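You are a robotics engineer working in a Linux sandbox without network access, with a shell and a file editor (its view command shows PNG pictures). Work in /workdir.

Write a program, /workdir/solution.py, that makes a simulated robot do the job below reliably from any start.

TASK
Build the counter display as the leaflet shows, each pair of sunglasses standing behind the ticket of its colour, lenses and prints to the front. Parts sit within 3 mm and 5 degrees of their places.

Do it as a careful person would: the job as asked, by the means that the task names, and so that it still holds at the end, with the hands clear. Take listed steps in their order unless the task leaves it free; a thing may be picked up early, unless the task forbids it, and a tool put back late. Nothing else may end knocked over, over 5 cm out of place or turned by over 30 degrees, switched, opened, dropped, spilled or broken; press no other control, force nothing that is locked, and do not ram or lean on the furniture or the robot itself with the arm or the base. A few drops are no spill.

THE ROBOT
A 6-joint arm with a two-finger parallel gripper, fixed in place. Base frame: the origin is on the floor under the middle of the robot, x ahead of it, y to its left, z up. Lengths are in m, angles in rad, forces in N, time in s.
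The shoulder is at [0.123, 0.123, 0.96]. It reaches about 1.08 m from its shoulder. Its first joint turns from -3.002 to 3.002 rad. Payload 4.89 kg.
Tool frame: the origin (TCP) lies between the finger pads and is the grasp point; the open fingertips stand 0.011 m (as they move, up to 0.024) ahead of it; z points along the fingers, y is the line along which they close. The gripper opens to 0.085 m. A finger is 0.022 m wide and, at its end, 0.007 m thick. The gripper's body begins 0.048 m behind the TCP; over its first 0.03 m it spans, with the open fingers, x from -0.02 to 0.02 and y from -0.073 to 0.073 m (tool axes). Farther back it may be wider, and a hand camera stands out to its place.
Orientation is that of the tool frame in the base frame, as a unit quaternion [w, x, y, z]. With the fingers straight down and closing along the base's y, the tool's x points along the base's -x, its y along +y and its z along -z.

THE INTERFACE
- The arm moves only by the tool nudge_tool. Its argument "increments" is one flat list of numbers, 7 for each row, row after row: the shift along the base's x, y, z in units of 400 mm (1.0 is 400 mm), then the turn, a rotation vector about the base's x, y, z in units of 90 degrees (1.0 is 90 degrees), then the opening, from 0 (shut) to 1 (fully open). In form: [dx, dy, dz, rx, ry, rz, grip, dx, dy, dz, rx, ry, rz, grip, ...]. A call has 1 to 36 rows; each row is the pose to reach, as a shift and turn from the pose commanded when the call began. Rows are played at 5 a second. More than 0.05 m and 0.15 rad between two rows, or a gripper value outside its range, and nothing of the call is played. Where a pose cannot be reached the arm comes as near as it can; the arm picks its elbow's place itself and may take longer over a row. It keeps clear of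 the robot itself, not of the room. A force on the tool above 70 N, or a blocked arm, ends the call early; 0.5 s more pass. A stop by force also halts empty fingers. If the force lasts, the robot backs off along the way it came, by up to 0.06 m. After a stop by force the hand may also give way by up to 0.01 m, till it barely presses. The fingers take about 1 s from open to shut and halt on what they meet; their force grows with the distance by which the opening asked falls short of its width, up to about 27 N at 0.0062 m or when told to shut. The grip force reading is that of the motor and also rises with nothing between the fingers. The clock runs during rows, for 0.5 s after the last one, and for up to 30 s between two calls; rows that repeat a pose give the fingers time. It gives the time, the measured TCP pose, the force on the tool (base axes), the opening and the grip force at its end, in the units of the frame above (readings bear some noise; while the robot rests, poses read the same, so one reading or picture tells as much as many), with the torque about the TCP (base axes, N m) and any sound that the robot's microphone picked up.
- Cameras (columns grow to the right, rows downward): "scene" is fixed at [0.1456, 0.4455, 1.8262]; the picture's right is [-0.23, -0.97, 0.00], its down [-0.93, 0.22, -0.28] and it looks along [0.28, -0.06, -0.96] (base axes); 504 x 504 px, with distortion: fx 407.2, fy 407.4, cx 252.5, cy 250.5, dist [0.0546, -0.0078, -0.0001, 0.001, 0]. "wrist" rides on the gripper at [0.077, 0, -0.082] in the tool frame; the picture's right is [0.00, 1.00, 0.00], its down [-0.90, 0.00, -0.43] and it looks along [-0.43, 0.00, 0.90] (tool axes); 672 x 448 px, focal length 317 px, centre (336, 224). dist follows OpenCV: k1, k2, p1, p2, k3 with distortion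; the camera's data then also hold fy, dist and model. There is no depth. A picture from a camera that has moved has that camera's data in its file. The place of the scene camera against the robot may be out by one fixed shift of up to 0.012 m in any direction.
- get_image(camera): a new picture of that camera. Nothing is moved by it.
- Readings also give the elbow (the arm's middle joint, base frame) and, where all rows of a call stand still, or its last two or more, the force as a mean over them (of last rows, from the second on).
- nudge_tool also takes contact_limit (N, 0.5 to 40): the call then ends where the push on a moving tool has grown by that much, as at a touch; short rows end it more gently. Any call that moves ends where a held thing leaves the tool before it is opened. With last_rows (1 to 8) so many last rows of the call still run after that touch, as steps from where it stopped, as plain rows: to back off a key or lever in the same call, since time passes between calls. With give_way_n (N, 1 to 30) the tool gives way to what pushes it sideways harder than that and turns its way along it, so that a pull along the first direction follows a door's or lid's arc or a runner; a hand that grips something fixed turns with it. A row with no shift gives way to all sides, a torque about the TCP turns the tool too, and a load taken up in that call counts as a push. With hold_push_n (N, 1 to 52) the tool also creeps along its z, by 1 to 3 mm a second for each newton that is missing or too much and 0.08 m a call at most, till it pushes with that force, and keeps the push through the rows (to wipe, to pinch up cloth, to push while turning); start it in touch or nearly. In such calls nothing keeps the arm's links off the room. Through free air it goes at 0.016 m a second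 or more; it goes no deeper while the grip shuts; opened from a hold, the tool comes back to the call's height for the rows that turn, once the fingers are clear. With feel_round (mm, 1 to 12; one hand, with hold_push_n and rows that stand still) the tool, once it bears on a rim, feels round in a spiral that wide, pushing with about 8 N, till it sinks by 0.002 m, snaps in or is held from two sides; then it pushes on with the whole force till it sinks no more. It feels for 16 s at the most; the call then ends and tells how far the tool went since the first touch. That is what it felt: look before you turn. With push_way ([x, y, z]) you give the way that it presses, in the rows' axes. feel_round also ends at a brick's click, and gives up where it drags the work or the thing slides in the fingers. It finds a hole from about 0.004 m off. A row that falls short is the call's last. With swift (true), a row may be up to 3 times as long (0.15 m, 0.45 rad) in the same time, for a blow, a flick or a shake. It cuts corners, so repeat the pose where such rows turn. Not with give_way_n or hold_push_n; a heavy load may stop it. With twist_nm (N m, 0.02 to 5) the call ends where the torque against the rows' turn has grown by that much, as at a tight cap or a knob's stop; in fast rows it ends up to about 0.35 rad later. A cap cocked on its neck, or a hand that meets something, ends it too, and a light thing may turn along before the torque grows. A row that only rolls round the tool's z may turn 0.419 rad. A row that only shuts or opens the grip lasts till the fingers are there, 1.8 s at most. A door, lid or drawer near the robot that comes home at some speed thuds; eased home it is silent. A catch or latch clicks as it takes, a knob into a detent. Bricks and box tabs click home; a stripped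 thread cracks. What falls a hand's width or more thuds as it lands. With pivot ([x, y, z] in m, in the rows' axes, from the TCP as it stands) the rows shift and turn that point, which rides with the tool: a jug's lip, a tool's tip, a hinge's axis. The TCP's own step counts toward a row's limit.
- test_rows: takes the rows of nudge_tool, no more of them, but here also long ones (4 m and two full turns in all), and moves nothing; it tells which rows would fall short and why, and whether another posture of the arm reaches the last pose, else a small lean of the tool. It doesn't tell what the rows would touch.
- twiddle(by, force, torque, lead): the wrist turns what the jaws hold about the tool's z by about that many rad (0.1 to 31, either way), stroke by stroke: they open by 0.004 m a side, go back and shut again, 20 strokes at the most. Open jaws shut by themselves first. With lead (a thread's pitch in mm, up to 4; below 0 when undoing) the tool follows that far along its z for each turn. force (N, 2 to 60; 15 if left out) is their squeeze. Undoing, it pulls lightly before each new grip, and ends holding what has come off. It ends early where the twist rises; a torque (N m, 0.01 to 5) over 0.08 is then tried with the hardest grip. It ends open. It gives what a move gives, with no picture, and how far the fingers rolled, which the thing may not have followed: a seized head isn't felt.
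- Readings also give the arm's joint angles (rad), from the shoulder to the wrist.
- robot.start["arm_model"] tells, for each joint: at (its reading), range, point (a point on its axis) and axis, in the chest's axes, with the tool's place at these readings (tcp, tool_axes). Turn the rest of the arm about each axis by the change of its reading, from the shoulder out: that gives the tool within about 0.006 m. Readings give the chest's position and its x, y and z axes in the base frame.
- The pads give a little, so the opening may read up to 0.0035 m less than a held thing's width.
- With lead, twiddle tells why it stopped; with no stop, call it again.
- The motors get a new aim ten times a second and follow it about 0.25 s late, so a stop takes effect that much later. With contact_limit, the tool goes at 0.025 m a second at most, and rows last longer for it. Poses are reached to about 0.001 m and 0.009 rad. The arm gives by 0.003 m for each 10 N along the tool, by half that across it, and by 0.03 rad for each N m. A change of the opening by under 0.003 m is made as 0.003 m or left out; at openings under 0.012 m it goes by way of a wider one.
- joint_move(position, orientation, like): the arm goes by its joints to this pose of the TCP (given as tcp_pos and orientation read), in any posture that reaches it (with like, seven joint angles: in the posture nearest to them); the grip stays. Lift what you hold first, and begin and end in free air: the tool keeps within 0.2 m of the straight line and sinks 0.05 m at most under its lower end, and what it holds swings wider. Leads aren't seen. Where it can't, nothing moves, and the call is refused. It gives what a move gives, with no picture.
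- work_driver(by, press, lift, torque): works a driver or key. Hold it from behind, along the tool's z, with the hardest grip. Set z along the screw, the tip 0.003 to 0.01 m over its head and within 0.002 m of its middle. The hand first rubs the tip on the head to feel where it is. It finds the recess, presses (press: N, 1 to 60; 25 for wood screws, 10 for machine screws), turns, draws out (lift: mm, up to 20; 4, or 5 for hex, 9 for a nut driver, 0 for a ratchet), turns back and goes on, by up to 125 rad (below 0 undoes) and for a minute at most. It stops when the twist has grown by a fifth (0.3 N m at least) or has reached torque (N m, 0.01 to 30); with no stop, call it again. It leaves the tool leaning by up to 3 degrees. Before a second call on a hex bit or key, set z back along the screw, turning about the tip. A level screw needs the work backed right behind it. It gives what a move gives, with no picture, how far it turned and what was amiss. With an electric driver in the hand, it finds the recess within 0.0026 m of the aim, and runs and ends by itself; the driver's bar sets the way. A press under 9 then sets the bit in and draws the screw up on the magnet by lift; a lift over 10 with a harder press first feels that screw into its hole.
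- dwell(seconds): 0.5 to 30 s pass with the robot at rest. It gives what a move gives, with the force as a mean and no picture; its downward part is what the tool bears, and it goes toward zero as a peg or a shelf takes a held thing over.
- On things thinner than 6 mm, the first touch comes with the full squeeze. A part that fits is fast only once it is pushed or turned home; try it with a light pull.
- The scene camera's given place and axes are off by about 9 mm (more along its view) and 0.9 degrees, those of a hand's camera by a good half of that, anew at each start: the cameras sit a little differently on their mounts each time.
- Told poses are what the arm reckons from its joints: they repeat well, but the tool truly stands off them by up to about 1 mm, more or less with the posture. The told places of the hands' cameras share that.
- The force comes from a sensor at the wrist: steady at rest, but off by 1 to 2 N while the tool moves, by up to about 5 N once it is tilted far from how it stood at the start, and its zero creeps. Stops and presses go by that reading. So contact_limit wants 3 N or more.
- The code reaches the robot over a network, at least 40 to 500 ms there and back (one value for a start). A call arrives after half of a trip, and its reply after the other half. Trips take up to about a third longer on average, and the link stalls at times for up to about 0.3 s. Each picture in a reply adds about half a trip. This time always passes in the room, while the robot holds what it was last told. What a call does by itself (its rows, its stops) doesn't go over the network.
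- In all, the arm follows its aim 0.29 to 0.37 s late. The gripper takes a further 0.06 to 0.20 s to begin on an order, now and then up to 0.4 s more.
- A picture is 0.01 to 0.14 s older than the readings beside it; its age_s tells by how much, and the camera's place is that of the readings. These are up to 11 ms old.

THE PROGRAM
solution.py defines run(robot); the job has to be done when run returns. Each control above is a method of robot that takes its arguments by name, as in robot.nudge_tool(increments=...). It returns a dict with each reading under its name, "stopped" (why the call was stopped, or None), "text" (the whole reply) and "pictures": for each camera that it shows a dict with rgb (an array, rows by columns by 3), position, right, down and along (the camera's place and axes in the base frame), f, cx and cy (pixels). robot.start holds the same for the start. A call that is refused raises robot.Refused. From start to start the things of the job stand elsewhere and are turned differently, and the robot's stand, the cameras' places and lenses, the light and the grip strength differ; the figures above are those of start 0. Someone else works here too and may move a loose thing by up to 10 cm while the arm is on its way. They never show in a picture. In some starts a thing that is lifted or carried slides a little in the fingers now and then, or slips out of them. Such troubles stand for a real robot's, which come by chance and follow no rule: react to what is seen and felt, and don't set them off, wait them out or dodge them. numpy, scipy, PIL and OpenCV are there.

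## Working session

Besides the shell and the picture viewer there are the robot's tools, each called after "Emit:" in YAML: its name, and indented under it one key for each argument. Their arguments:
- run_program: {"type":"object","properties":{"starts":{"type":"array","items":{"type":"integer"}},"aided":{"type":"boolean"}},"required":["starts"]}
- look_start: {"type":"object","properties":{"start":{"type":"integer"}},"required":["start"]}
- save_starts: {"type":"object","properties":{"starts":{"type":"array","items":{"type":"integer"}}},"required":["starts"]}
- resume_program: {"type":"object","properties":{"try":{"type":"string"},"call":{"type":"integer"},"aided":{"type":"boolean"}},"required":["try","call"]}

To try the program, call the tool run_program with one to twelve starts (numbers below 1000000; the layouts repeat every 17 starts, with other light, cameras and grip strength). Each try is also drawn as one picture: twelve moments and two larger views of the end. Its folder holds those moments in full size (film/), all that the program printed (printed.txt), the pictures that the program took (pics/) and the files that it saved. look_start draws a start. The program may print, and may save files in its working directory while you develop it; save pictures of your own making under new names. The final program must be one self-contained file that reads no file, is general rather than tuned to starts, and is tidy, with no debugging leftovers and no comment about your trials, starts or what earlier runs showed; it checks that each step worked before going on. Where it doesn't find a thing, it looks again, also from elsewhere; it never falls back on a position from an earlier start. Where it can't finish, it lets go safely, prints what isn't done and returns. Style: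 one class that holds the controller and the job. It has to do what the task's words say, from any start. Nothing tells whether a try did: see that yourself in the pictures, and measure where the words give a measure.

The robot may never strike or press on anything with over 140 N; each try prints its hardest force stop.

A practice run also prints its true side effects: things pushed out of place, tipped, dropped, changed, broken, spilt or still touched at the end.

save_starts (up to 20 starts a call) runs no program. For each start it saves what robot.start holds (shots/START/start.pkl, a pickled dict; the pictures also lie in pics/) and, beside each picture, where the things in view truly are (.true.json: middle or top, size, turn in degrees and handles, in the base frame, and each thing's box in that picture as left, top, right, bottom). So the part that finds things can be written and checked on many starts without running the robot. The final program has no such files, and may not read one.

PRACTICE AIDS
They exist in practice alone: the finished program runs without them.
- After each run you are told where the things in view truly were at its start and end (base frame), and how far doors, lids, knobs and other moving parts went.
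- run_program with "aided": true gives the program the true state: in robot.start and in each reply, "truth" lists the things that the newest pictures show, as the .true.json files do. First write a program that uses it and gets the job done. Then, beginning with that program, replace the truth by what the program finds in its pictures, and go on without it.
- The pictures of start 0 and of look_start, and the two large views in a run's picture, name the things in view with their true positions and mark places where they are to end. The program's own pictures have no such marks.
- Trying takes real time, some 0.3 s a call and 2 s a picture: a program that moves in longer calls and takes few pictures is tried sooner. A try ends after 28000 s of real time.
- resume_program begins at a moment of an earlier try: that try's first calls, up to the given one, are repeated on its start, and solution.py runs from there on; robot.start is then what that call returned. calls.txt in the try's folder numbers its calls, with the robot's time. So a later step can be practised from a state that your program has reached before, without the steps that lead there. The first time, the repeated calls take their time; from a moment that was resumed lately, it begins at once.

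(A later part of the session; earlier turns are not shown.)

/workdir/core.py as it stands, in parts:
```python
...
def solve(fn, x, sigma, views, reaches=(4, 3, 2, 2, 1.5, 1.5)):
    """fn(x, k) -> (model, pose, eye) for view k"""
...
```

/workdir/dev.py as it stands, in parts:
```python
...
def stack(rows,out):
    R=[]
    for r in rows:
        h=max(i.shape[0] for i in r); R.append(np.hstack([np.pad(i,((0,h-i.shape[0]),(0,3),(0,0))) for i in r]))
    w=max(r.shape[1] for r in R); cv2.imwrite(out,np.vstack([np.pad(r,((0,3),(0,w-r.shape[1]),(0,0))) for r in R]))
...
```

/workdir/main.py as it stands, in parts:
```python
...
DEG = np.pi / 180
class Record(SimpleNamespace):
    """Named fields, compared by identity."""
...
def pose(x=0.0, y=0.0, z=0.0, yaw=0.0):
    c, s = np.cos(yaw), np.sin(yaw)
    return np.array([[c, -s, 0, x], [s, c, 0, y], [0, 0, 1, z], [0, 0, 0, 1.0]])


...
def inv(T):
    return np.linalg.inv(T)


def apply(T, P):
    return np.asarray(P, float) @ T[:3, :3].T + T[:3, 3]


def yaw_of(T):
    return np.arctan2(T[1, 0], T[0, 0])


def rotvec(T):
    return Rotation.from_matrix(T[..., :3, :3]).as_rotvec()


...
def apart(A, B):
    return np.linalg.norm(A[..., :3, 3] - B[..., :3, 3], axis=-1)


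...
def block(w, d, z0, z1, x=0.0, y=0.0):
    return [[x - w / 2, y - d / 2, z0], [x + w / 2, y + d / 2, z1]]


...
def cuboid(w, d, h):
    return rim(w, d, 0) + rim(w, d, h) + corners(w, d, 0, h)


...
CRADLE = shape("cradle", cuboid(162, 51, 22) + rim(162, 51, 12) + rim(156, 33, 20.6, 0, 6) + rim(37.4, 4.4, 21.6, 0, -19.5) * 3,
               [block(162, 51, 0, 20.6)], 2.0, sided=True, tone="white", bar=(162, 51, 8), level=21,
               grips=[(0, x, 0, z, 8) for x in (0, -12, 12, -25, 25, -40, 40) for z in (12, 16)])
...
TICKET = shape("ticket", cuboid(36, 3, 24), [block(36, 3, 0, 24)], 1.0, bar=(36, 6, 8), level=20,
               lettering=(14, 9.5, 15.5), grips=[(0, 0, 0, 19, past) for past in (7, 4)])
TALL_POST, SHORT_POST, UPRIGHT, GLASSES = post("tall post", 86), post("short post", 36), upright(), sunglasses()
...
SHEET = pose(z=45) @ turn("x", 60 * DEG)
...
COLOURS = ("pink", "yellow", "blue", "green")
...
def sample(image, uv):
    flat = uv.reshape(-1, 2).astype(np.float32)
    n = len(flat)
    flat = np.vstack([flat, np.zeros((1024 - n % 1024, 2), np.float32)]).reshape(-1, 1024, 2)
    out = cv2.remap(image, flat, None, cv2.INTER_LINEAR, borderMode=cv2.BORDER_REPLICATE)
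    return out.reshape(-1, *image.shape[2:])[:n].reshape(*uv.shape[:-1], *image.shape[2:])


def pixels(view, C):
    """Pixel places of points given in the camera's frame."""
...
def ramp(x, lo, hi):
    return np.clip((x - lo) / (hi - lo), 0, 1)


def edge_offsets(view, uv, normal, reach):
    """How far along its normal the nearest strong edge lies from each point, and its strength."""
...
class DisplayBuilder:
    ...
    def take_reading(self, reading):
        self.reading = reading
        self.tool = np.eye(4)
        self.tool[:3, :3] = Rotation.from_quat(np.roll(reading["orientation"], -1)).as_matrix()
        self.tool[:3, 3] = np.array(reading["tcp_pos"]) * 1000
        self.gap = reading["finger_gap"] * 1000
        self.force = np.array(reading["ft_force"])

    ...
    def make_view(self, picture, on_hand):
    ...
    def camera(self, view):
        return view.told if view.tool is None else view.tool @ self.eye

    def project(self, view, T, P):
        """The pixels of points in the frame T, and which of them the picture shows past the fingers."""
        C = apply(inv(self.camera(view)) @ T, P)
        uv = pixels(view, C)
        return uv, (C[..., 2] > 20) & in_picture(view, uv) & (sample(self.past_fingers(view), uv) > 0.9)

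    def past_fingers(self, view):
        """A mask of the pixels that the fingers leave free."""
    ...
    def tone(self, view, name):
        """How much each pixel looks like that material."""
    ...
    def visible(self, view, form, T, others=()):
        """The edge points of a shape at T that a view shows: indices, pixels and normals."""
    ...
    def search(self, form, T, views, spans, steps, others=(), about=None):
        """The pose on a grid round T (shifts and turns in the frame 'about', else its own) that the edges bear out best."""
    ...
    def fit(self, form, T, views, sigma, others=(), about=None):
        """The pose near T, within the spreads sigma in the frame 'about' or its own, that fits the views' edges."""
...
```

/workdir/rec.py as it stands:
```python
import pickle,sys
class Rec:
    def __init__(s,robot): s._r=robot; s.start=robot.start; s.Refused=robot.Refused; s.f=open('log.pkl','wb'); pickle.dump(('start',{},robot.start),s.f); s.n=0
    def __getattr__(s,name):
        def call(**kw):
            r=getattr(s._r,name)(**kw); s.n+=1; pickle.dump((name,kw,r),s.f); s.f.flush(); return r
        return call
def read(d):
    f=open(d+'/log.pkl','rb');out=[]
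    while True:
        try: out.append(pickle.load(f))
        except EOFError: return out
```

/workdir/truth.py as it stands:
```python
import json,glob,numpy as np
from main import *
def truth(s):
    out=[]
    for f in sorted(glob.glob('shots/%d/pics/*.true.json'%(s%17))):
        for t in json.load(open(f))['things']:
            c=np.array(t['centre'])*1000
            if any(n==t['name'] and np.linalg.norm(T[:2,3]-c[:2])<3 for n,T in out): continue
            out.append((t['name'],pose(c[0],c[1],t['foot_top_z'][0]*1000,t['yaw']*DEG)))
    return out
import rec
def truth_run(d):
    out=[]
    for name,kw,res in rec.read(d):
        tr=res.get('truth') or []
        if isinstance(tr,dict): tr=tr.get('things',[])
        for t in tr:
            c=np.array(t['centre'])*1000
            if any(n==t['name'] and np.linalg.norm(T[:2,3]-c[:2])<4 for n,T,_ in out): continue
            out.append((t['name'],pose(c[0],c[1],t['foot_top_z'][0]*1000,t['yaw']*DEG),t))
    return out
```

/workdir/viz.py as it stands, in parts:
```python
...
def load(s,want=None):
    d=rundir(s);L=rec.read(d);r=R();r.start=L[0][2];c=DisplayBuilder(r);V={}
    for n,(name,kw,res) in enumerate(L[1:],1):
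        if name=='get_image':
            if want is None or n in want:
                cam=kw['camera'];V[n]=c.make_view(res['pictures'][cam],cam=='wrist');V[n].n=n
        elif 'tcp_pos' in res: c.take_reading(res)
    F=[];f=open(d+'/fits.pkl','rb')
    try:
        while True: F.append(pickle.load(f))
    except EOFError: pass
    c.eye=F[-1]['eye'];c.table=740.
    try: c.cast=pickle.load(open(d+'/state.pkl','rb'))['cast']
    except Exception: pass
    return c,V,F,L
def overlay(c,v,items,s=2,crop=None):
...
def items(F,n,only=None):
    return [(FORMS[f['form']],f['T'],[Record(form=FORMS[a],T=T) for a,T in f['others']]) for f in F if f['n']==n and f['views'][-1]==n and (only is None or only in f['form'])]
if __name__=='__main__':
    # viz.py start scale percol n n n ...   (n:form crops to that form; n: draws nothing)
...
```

```bash
cd /workdir; cat > g2.py <<'E'
from viz import *
from truth import truth
c,V,F,L=load('runs/007_start23')
tr=dict((n.split()[0],T) for n,T in truth(23) if 'sungl' in n)
tr['green']=pose(727,232,740,-43*DEG)
S=[]
for col,T in tr.items():
    for n,v in V.items():
        if col=='blue' and n>316: continue
        ok=c.project(v,T,GLASSES.P)[1].mean(); d=apart(c.camera(v),T)
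        if ok>0.5 and d<470 and n not in (368,370,44,114):
            m=c.tone(v,col)
            uv,k=c.project(v,T,GLASSES.P)
            if sample(m,uv[k]).mean()>0.5:
                S.append(dict(col=col,n=n,M=inv(c.camera(v))@T,m=m.astype(np.float16),free=c.past_fingers(v)>0.5,f=v.f,c=v.centre,rgb=v.rgb.astype(np.uint8)))
                print(col,n,apply(inv(T),c.camera(v)[:3,3]).round(),round(sample(m,uv[k]).mean(),2))
            v.tones={k:x for k,x in v.tones.items() if k=='free'}
pickle.dump(S,open('g_S.pkl','wb'))
E
python3 g2.py | column -c 200
cat > g3.py <<'E'
from viz import *
S=pickle.load(open('g_S.pkl','rb'))
ims=[]
for s in S:
    e=inv(s['M'])[:3,3]
    if np.linalg.norm(e)<330:
        for plane in (['y'] if abs(e[1])>70 else ['z']):
            xs=np.arange(-80,80,.25)
            if plane=='y':
                X,Z=np.meshgrid(xs,np.arange(55,-8,-.25));P=np.stack([X,0*X-11,Z],-1)
            else:
                X,Y=np.meshgrid(xs,np.arange(25,-25,-.25));P=np.stack([X,Y,0*X+38],-1)
            C=apply(s['M'],P);uv=(C[...,:2]/C[...,2:]*s['f']+s['c']).astype(np.float32)
            im=cv2.remap(s['rgb'][...,::-1].copy(),uv[...,0],uv[...,1],cv2.INTER_CUBIC)
            im[::4,::40]=(0,0,255);im[20::40,::4]=(0,0,255)
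            cv2.putText(im,'%s %d %s %s'%(s['col'],s['n'],plane,e.round()),(3,12),0,.45,(0,0,0));ims.append(im)
ims=ims[:14]
stack([ims[i:i+2] for i in range(0,len(ims),2)],'v/a.png')
E
python3 g3.py
```

```text
bash: column: command not found
Exception ignored on flushing sys.stdout:
BrokenPipeError: [Errno 32] Broken pipe
```

View /workdir/v/a.png

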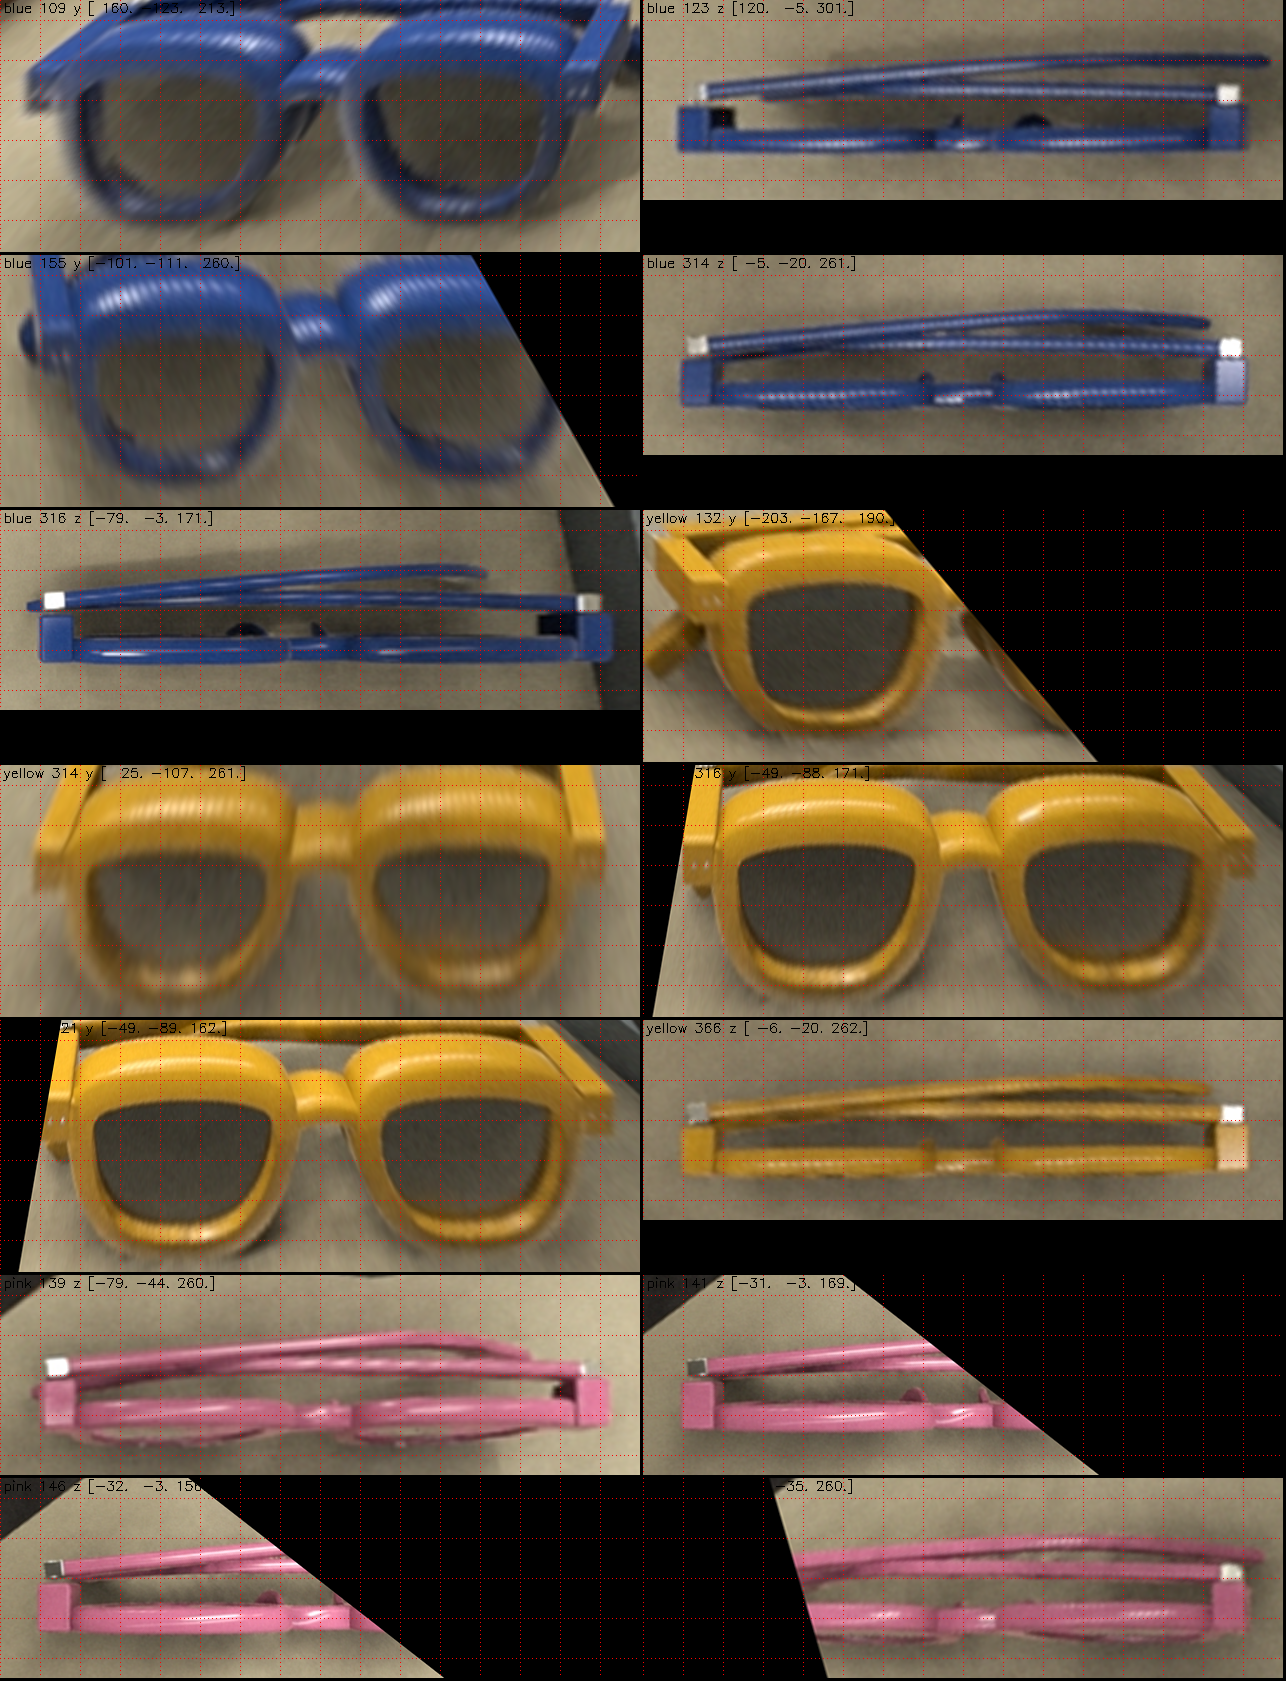

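```bash
cd /workdir; cat > g4.py <<'E'
from viz import *
from truth import truth
from scipy.interpolate import CubicSpline
S=pickle.load(open('g_S.pkl','rb'))
c,V,F,L=load('runs/007_start23',{s['n'] for s in S}|{321,323})
G=[(s['col'],V[s['n']],c.camera(V[s['n']])@s['M']) for s in S]
# params
rimp=np.array([(9,33,2.6),(14,41,3.2),(24,43.2,3.5),(35,43.5,3.5),(46,43.2,3.5),(55,41,3.2),(58.7,32,2.6),(58,20,2.3),(54,9,2.3),(46,3.8,2.3),(35,2.3,2.3),(24,4,2.3),(16,10,2.3),(11,20,2.3)])
t1=np.array([(-64,2.5,32),(-20,5.5,32),(25,9,32),(45,10.5,27),(58,11,17),(69,11.4,4)],float)
t2=np.array([(64,2.2,32),(20,2.2,32),(-25,2.2,32),(-45,2.2,27),(-58,2.2,17),(-69,2.2,4)],float)
misc=np.array([-10, 33,31.5,2.6, 1.6,2.0, 62.5,70.5,-12.7,-1,26,36.5, 64,69,4.5,28,36.])
p0=np.r_[rimp.ravel(),t1.ravel(),t2.ravel(),misc]
def model(p):
    r=p[:42].reshape(-1,3);a=p[42:60].reshape(-1,3);b=p[60:78].reshape(-1,3);m=p[78:]
    ch=[]
    for s in (-1,1):
        q=np.c_[s*r[:,0],0*r[:,0]+m[0],r[:,1],r[:,2]];ch.append(np.vstack([q,q[:1]]))
    ch.append(np.array([(-8,m[0],m[2],m[3]),(0,m[0],m[1],m[3]),(8,m[0],m[2],m[3])]))
    for t in (a,b):
        for dz in (-1,1): ch.append(np.c_[t+[0,0,dz*m[5]],0*t[:,0]+m[4]])
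    bx=[]
    for s in (-1,1):
        bx.append(block(m[7]-m[6],m[9]-m[8],m[10],m[11],s*(m[6]+m[7])/2,(m[8]+m[9])/2))
        bx.append(block(m[13]-m[12],m[14]-m[9],m[15],m[16],s*(m[12]+m[13])/2,(m[14]+m[9])/2))
    return ch,np.array(bx)
NS=[[max(1,round(np.linalg.norm(b[:3]-a[:3])/1.5)) for a,b in zip(q,q[1:])] for q in model(p0)[0]]
def pts(p):
    ch,bx=model(p);P=[];D=[]
    for q,ns in zip(ch,NS):
        for a,b,n in zip(q,q[1:],ns):
            P.append(a+(b-a)*(np.arange(n)[:,None]+.5)/n);D.append(np.tile((b-a)[:3]/np.linalg.norm((b-a)[:3]),(n,1)))
    for lo,hi in bx:
        o=(lo+hi)/2*(1,1,0)+(0,0,lo[2])
        for a,b in np.array(cuboid(*(hi-lo))):
            P.append(np.c_[o+a+(b-a)*np.array([[.3],[.5],[.7]]),np.zeros(3)]);D.append(np.tile((b-a)/np.linalg.norm(b-a),(3,1)))
    return np.vstack(P),np.vstack(D),bx
def outl(m,eye):
    P,D,bx=m
    n=np.cross(D,P[:,:3]-eye);n/=np.linalg.norm(n,axis=1,keepdims=True)
    return np.vstack([P[:,:3]+s*n*P[:,3:] for s in (-1,1)]),np.vstack([D,D]),bx
def keep(m,Q,eye):
    P=m[0];u=Q-eye;u/=np.linalg.norm(u,axis=1,keepdims=True);w=P[:,:3]-eye
    return ~(((w**2).sum(1)-(u@w.T)**2)<np.maximum(P[:,3]-.4,0)**2-1e-3).any(1)
if __name__=='__main__':
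    cols=list(COLOURS);npar=len(p0)
    x=np.r_[p0,np.zeros(12+2*len(G))];x0=x.copy()
    sig=np.r_[np.tile([1,1,.4],14),np.tile([1,1,1.5],12),np.full(17,1.),np.tile([.5,.5,.006],4),np.full(2*len(G),.4)]
    def proj(x,i,m):
        col,v,T=G[i];k=npar+3*cols.index(col);T=T@pose(x[k],x[k+1],0,x[k+2]);M=inv(c.camera(v))@T
        Q,D,bx=outl(m,inv(M)[:3,3]);return T,Q,D,bx,pixels(v,apply(M,Q))+x[npar+12+2*i:npar+14+2*i],inv(M)[:3,3]
    for reach in (3,3,2,2,2,1.5,1.5):
        m=pts(x[:npar]);ms=[pts(x[:npar]+np.eye(npar)[j]*.01) for j in range(npar)];rows=[]
        for i,(col,v,T0) in enumerate(G):
            T,Q,D,bx,uv,e=proj(x,i,m);k=np.flatnonzero(keep(m,Q,e))
            idx,_,nr=c.visible(v,Record(P=Q[k],D=D[k],boxes=bx),T);k=k[idx]
            off,st=edge_offsets(v,uv[k],nr,reach);J=np.zeros((len(k),len(x)))
            for j in list(range(npar))+[npar+3*cols.index(col)+a for a in range(3)]+[npar+12+2*i,npar+13+2*i]:
                h=.01 if j<npar else sig[j]*.01;y=x.copy();y[j]+=h
                J[:,j]=((proj(y,i,ms[j] if j<npar else m)[4]-uv)[k]*nr).sum(1)/h*sig[j]
            rows.append(np.c_[-off,ramp(st,.02,.1),J])
        rows=np.vstack(rows);r,tr,J=rows[:,0],rows[:,1],rows[:,2:];u=np.zeros(len(x))
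        for _ in range(4):
            w=.5*tr/(1+((r+J@u)/(.3*reach))**2)**2
            u=-np.linalg.solve((J.T*w)@J+np.eye(len(x)),J.T@(w*r)+(x-x0)/sig)
        x=x+u*sig;print(reach,np.mean((abs(r+J@u)<.7)&(tr>.2)),len(r))
    p=x[:npar];print(p[:42].reshape(-1,3).round(1).tolist());print(p[42:78].reshape(-1,3).round(1).tolist());print(p[78:].round(1));print(x[npar:npar+12].round(2))
    np.save('g_p.npy',p);m=pts(p);ims=[]
    for i,(col,v,T0) in enumerate(G):
        T,Q,D,bx,uv,e=proj(x,i,m)
        if (col,v.n) in (('blue',316),('yellow',321),('blue',109),('pink',139),('green',141),('green',314),('green',316),('green',321),('green',366)):
            k=keep(m,Q,e);ims.append(overlay(c,v,[(Record(P=Q[k],D=D[k],boxes=bx),T,())],2.3,12))
    stack([ims[:4],ims[4:]],'v/a.png')
E
python3 g4.py
```

```text
3 0.4529654837141468 32912
3 0.5171813048179743 33292
2 0.5582589889159232 33291
2 0.5719580546013379 33186
2 0.5871598382911966 33146
1.5 0.5938654295085842 33841
1.5 0.5989950329213354 34628
[[7.8, 33.9, 3.2], [13.4, 41.7, 3.2], [23.7, 44.1, 3.4], [35.0, 44.6, 3.3], [46.1, 44.1, 3.3], [55.8, 41.8, 3.2], [59.9, 32.1, 3.1], [59.5, 19.9, 2.9], [55.3, 8.0, 2.4], [47.1, 2.7, 1.8], [35.0, 3.4, 1.7], [24.1, 2.2, 2.2], [15.6, 9.8, 2.4], [11.0, 20.0, 2.4]]
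[[-64.0, 2.3, 33.0], [-20.0, 5.8, 32.7], [25.9, 10.1, 32.6], [44.1, 10.8, 25.5], [57.5, 11.2, 15.4], [69.5, 11.3, 5.3], [64.0, 1.8, 33.1], [19.9, 2.7, 33.4], [-24.8, 3.0, 32.2], [-45.2, 2.5, 27.6], [-57.5, 2.2, 15.8], [-69.5, 2.0, 5.1]]
[-10.2  33.2  31.5   2.    1.7   0.9  62.3  70.1 -12.9  -1.2  29.5  39.8  64.1  69.1   3.4  29.9  38.3]
[ 0.33  0.11  0.    0.37  0.    0.01 -0.16  0.21  0.    0.09 -0.13 -0.  ]
```

View /workdir/v/a.png

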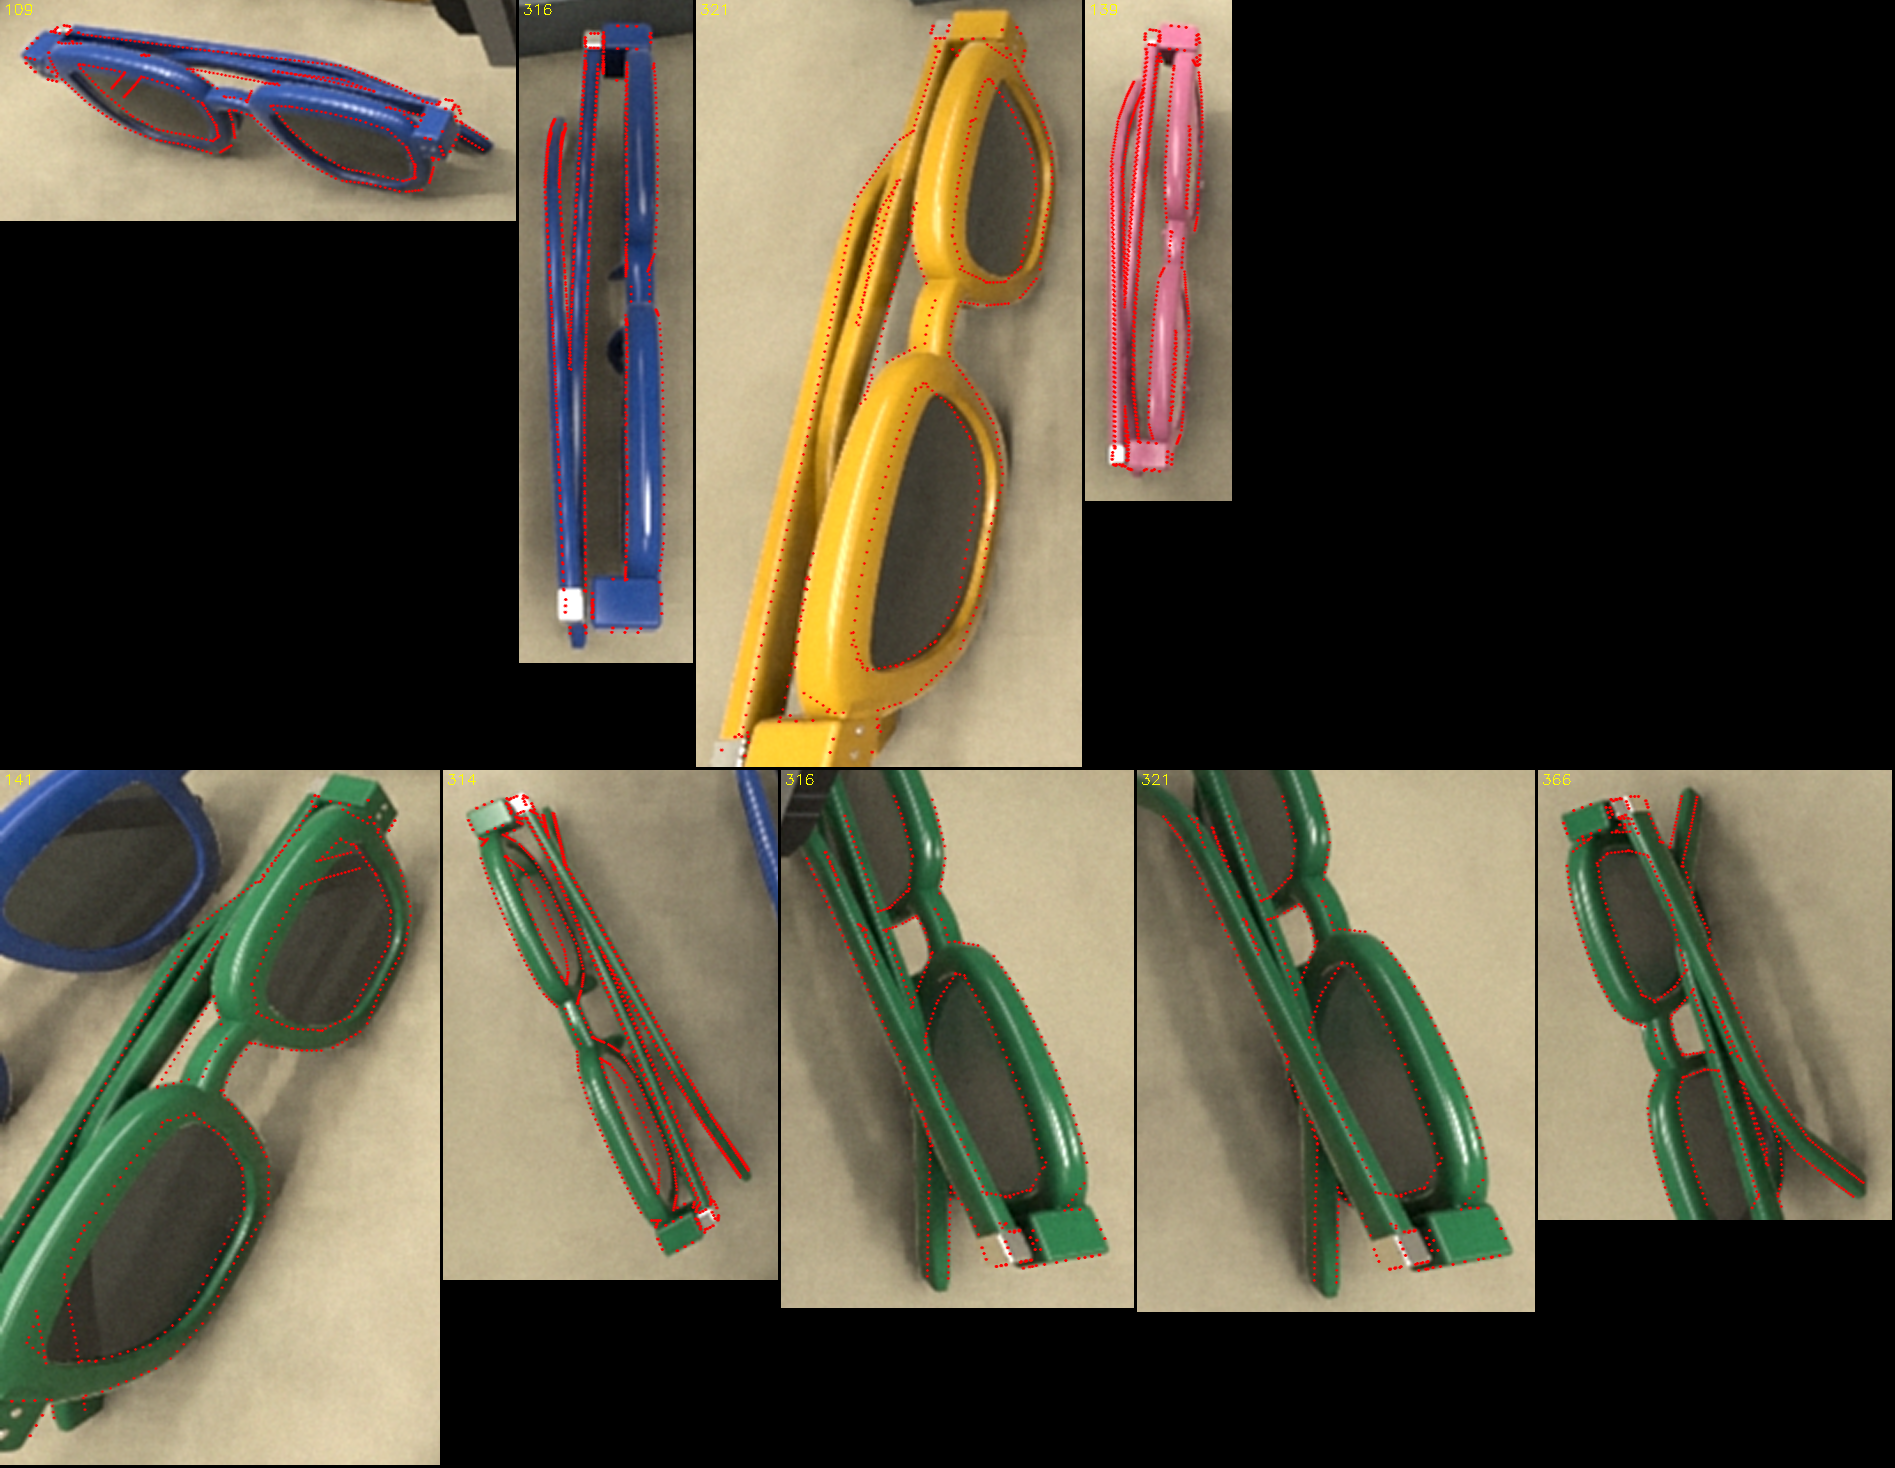

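```bash
cd /workdir; python3 - <<'E'
s=open('g4.py').read()
s=s.replace("p0=np.r_[rimp.ravel(),t1.ravel(),t2.ravel(),misc]","p0=np.r_[np.load('g_p.npy')[:95],12,37.5,22,40.3,35,40.8,48,40.3,57,37.5,3]\np0[78+15]=32.5;p0[78+16]=37")
s=s.replace("    ch.append(np.array([(-8,","    for s in (-1,1): ch.append(np.array([(s*m[17+2*i],m[0],m[18+2*i],m[27]) for i in range(5)]))\n    ch.append(np.array([(-8,")
s=s.replace("np.full(17,1.)","np.full(28,1.)").replace("np.save('g_p.npy',p)","np.save('g_p2.npy',p)").replace("(3,3,2,2,2,1.5,1.5)","(3,3,2,2,2,2,1.5,1.5,1.5)")
s=s.replace("return np.vstack(P),np.vstack(D),bx","return np.vstack(P),np.vstack(D),np.vstack([bx,[block(38,1,9,38,s*35,-10.2) for s in (-1,1)]])")
open('g4.py','w').write(s)
E
python3 g4.py | tail -5
```

```text
1.5 0.6319473807845901 42570
[[7.8, 33.9, 3.3], [13.2, 42.0, 3.1], [23.5, 44.5, 3.2], [35.0, 45.0, 3.1], [46.3, 44.7, 3.0], [57.0, 42.1, 3.0], [60.5, 32.6, 3.1], [59.4, 19.7, 2.9], [55.8, 8.2, 2.3], [47.0, 1.5, 2.0], [35.0, 2.8, 0.8], [24.5, 2.0, 2.1], [15.6, 9.9, 2.5], [11.0, 20.1, 2.3]]
[[-63.9, 1.7, 33.6], [-20.1, 6.1, 32.0], [25.3, 10.2, 34.1], [43.6, 10.7, 26.3], [57.7, 11.2, 15.9], [69.7, 11.3, 6.0], [64.0, 1.8, 34.0], [19.9, 2.7, 32.7], [-24.8, 3.2, 33.5], [-44.9, 2.6, 27.8], [-57.3, 2.4, 15.9], [-69.8, 1.9, 6.0]]
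[-10.2  33.   31.3   1.9   1.7   0.   62.3  70.1 -12.9  -1.2  29.8  39.9  64.   69.1   3.3  33.4  38.5  12.1  37.2  22.   40.5  35.   41.2  47.9  40.3  56.9  37.3   3.3]
[ 0.38  0.1   0.    0.32 -0.17  0.01 -0.08  0.23  0.    0.1  -0.14 -0.  ]
```

```bash
cd /workdir; python3 - <<'E'
from viz import *
c,V,F,L=load('runs/007_start23',set(range(10,24)))
f=[f for f in F if f['form']=='plan'];print([(x['n'],round(x['good'],2)) for x in f])
T=f[-1]['T']@SHEET;v=V[f[0]['n']]
X,Y=np.meshgrid(np.arange(-320,125,.33),np.arange(262,-55,-.33))
uv=pixels(v,apply(inv(c.camera(v))@T,np.stack([X,Y,0*X],-1))).astype(np.float32)
cv2.imwrite('v/a.png',cv2.remap(v.rgb[...,::-1].astype(np.uint8).copy(),uv[...,0],uv[...,1],cv2.INTER_CUBIC))
E
ls v runs/004_start1 | head -60 | tr '\n' ' '
```

```text
[(19, np.float64(1.0)), (21, np.float64(1.0))]
runs/004_start1: c0.pkl c1.pkl c2.pkl c3.pkl c4.pkl c5.pkl c6.pkl calls.txt film film.png h0.pkl h1.pkl hd0.pkl hd1.pkl hd2.pkl k0.pkl k1.pkl k2.pkl m0.pkl m1.pkl m2.pkl p0.pkl pics printed.txt s0.pkl s1.pkl s2.pkl s3.pkl solution.py t0.pkl t1.pkl u0.pkl u1.pkl u2.pkl u3.pkl  v: a.png b.png c.png d.png 
```

View /workdir/v/a.png

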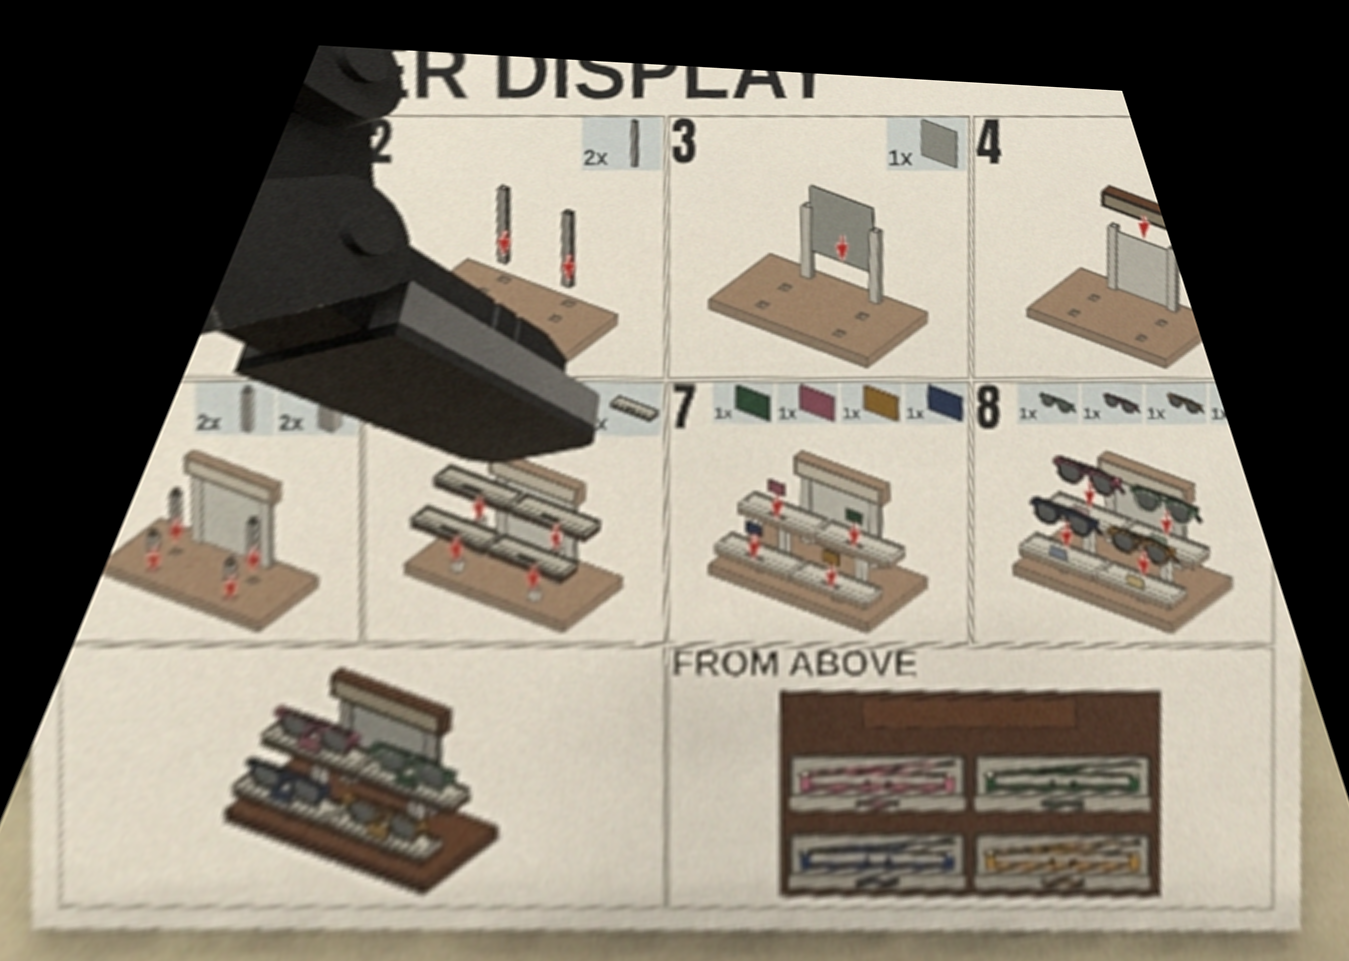

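```bash
cd /workdir; cat > k1.py <<'E'
from viz import *
c,V,F,L=load('runs/007_start23',{191,207,223,240,253,271,289,307,312,294})
def orth(v,T,z,xr,yr,s):
    X,Y=np.meshgrid(np.arange(xr[0],xr[1],1/s),np.arange(yr[1],yr[0],-1/s))
    uv=pixels(v,apply(inv(c.camera(v))@T,np.stack([X,Y,0*X+z],-1))).astype(np.float32)
    im=cv2.remap(v.rgb[...,::-1].astype(np.uint8).copy(),uv[...,0],uv[...,1],cv2.INTER_CUBIC)
    for x in (-18,18): im[::5,int((x-xr[0])*s)]=(0,0,255)
    for y in (-21,-18): im[int((yr[1]-y)*s),::5]=(0,0,255)
    cv2.putText(im,'%d %s'%(v.n,apply(inv(T),c.camera(v)[:3,3]).round()),(3,12),0,.45,(0,0,0));return im
ims=[]
for n in (191,207,223,240,253,307):
    f=[f for f in F if f['n']==n and f['form']=='cradle']
    if f: ims.append(orth(V[n],f[-1]['T'],22,(-26,26),(-28,-9),14))
stack([ims[i:i+2] for i in range(0,len(ims),2)],'v/a.png')
# tilt measurability
cr=[f for f in F if f['n']==240 and f['form']=='cradle'][-1]['T'];cr=pose(*cr[:3,3],yaw_of(cr))
for d in ('runs/008_start23','runs/009_start23'):
    LL=rec.read(d)
    for i,(n,k,r) in enumerate(LL):
        if n=='get_image':
            v=c.make_view(r['pictures']['wrist'],True);v.n=i
            t=[t for t in r['truth'] if 'cradle' in t['name']][-1]
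            about=cr@pose(0,6,3)
            tk=[Record(form=TICKET,T=cr@pose(0,-19.5,15))]
            T,s=c.search(CRADLE,cr,[v],(1,1,0,.16,.2,0),(1,1,1,.02,.02,1),tk,about)
            res=c.fit(CRADLE,T,[v],(1,1,.7,.03,.02,.02),tk,about)
            lev=c.fit(CRADLE,cr,[v],(1,1,.4,.003,.003,.02),tk,about)
            D=inv(cr)@res.T
            print(d[5:8],i,'true',t['tilt'],np.round(np.array(t['foot_top_z'])*1000),'fit %.2f'%res.good,res.count,apply(D,(0,6,3))-(0,6,3),np.degrees(rotvec(D)),'level %.2f'%lev.good)
            if i>30: break
        elif 'tcp_pos' in r: c.take_reading(r)
E
python3 k1.py
```

```text
008 1 true 0 [832. 854.] fit 0.90 362 [ 1.49 -0.74  0.58] [-1.8   0.25 -0.08] level 0.81
008 25 true 8 [829. 858.] fit 0.75 289 [ 0.12 -1.2   0.49] [ 0.73  2.8  -0.18] level 0.70
008 27 true 6 [830. 857.] fit 0.73 278 [ 0.91 -0.64 -0.22] [ 3.82  0.73 -0.02] level 0.62
008 29 true 6 [830. 857.] fit 0.72 278 [ 1.07 -0.69 -0.16] [ 3.7   0.75 -0.02] level 0.59
008 31 true 6 [830. 857.] fit 0.82 329 [ 1.56 -1.04  0.73] [ 4.96 -2.88 -1.21] level 0.68
009 9 true 11 [825. 863.] fit 0.91 247 [-0.76 -0.48  0.39] [ 2.31 -2.11  0.01] level 0.50
009 13 true 1 [831. 856.] fit 0.87 241 [-0.21  0.07  0.3 ] [ 1.38 -0.27 -0.77] level 0.86
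009 15 true 0 [832. 854.] fit 0.95 481 [ 0.44  0.51 -0.18] [-1.5   1.   -0.51] level 0.64
009 19 true 1 [832. 854.] fit 0.87 260 [ 0.45 -0.43 -0.47] [1.94 0.59 0.04] level 0.86
009 21 true 0 [832. 854.] fit 0.86 298 [0.98 0.59 0.53] [ 2.3  -0.68 -0.46] level 0.87
009 25 true 1 [832. 854.] fit 0.87 260 [ 0.52 -0.69 -0.14] [0.65 0.64 0.04] level 0.86
009 27 true 0 [832. 854.] fit 0.92 399 [0.76 0.1  0.56] [-1.22  0.27 -0.06] level 0.89
009 31 true 0 [832. 854.] fit 0.98 231 [ 0.89  1.26 -0.44] [ 4.42 -0.18 -0.23] level 0.85
```

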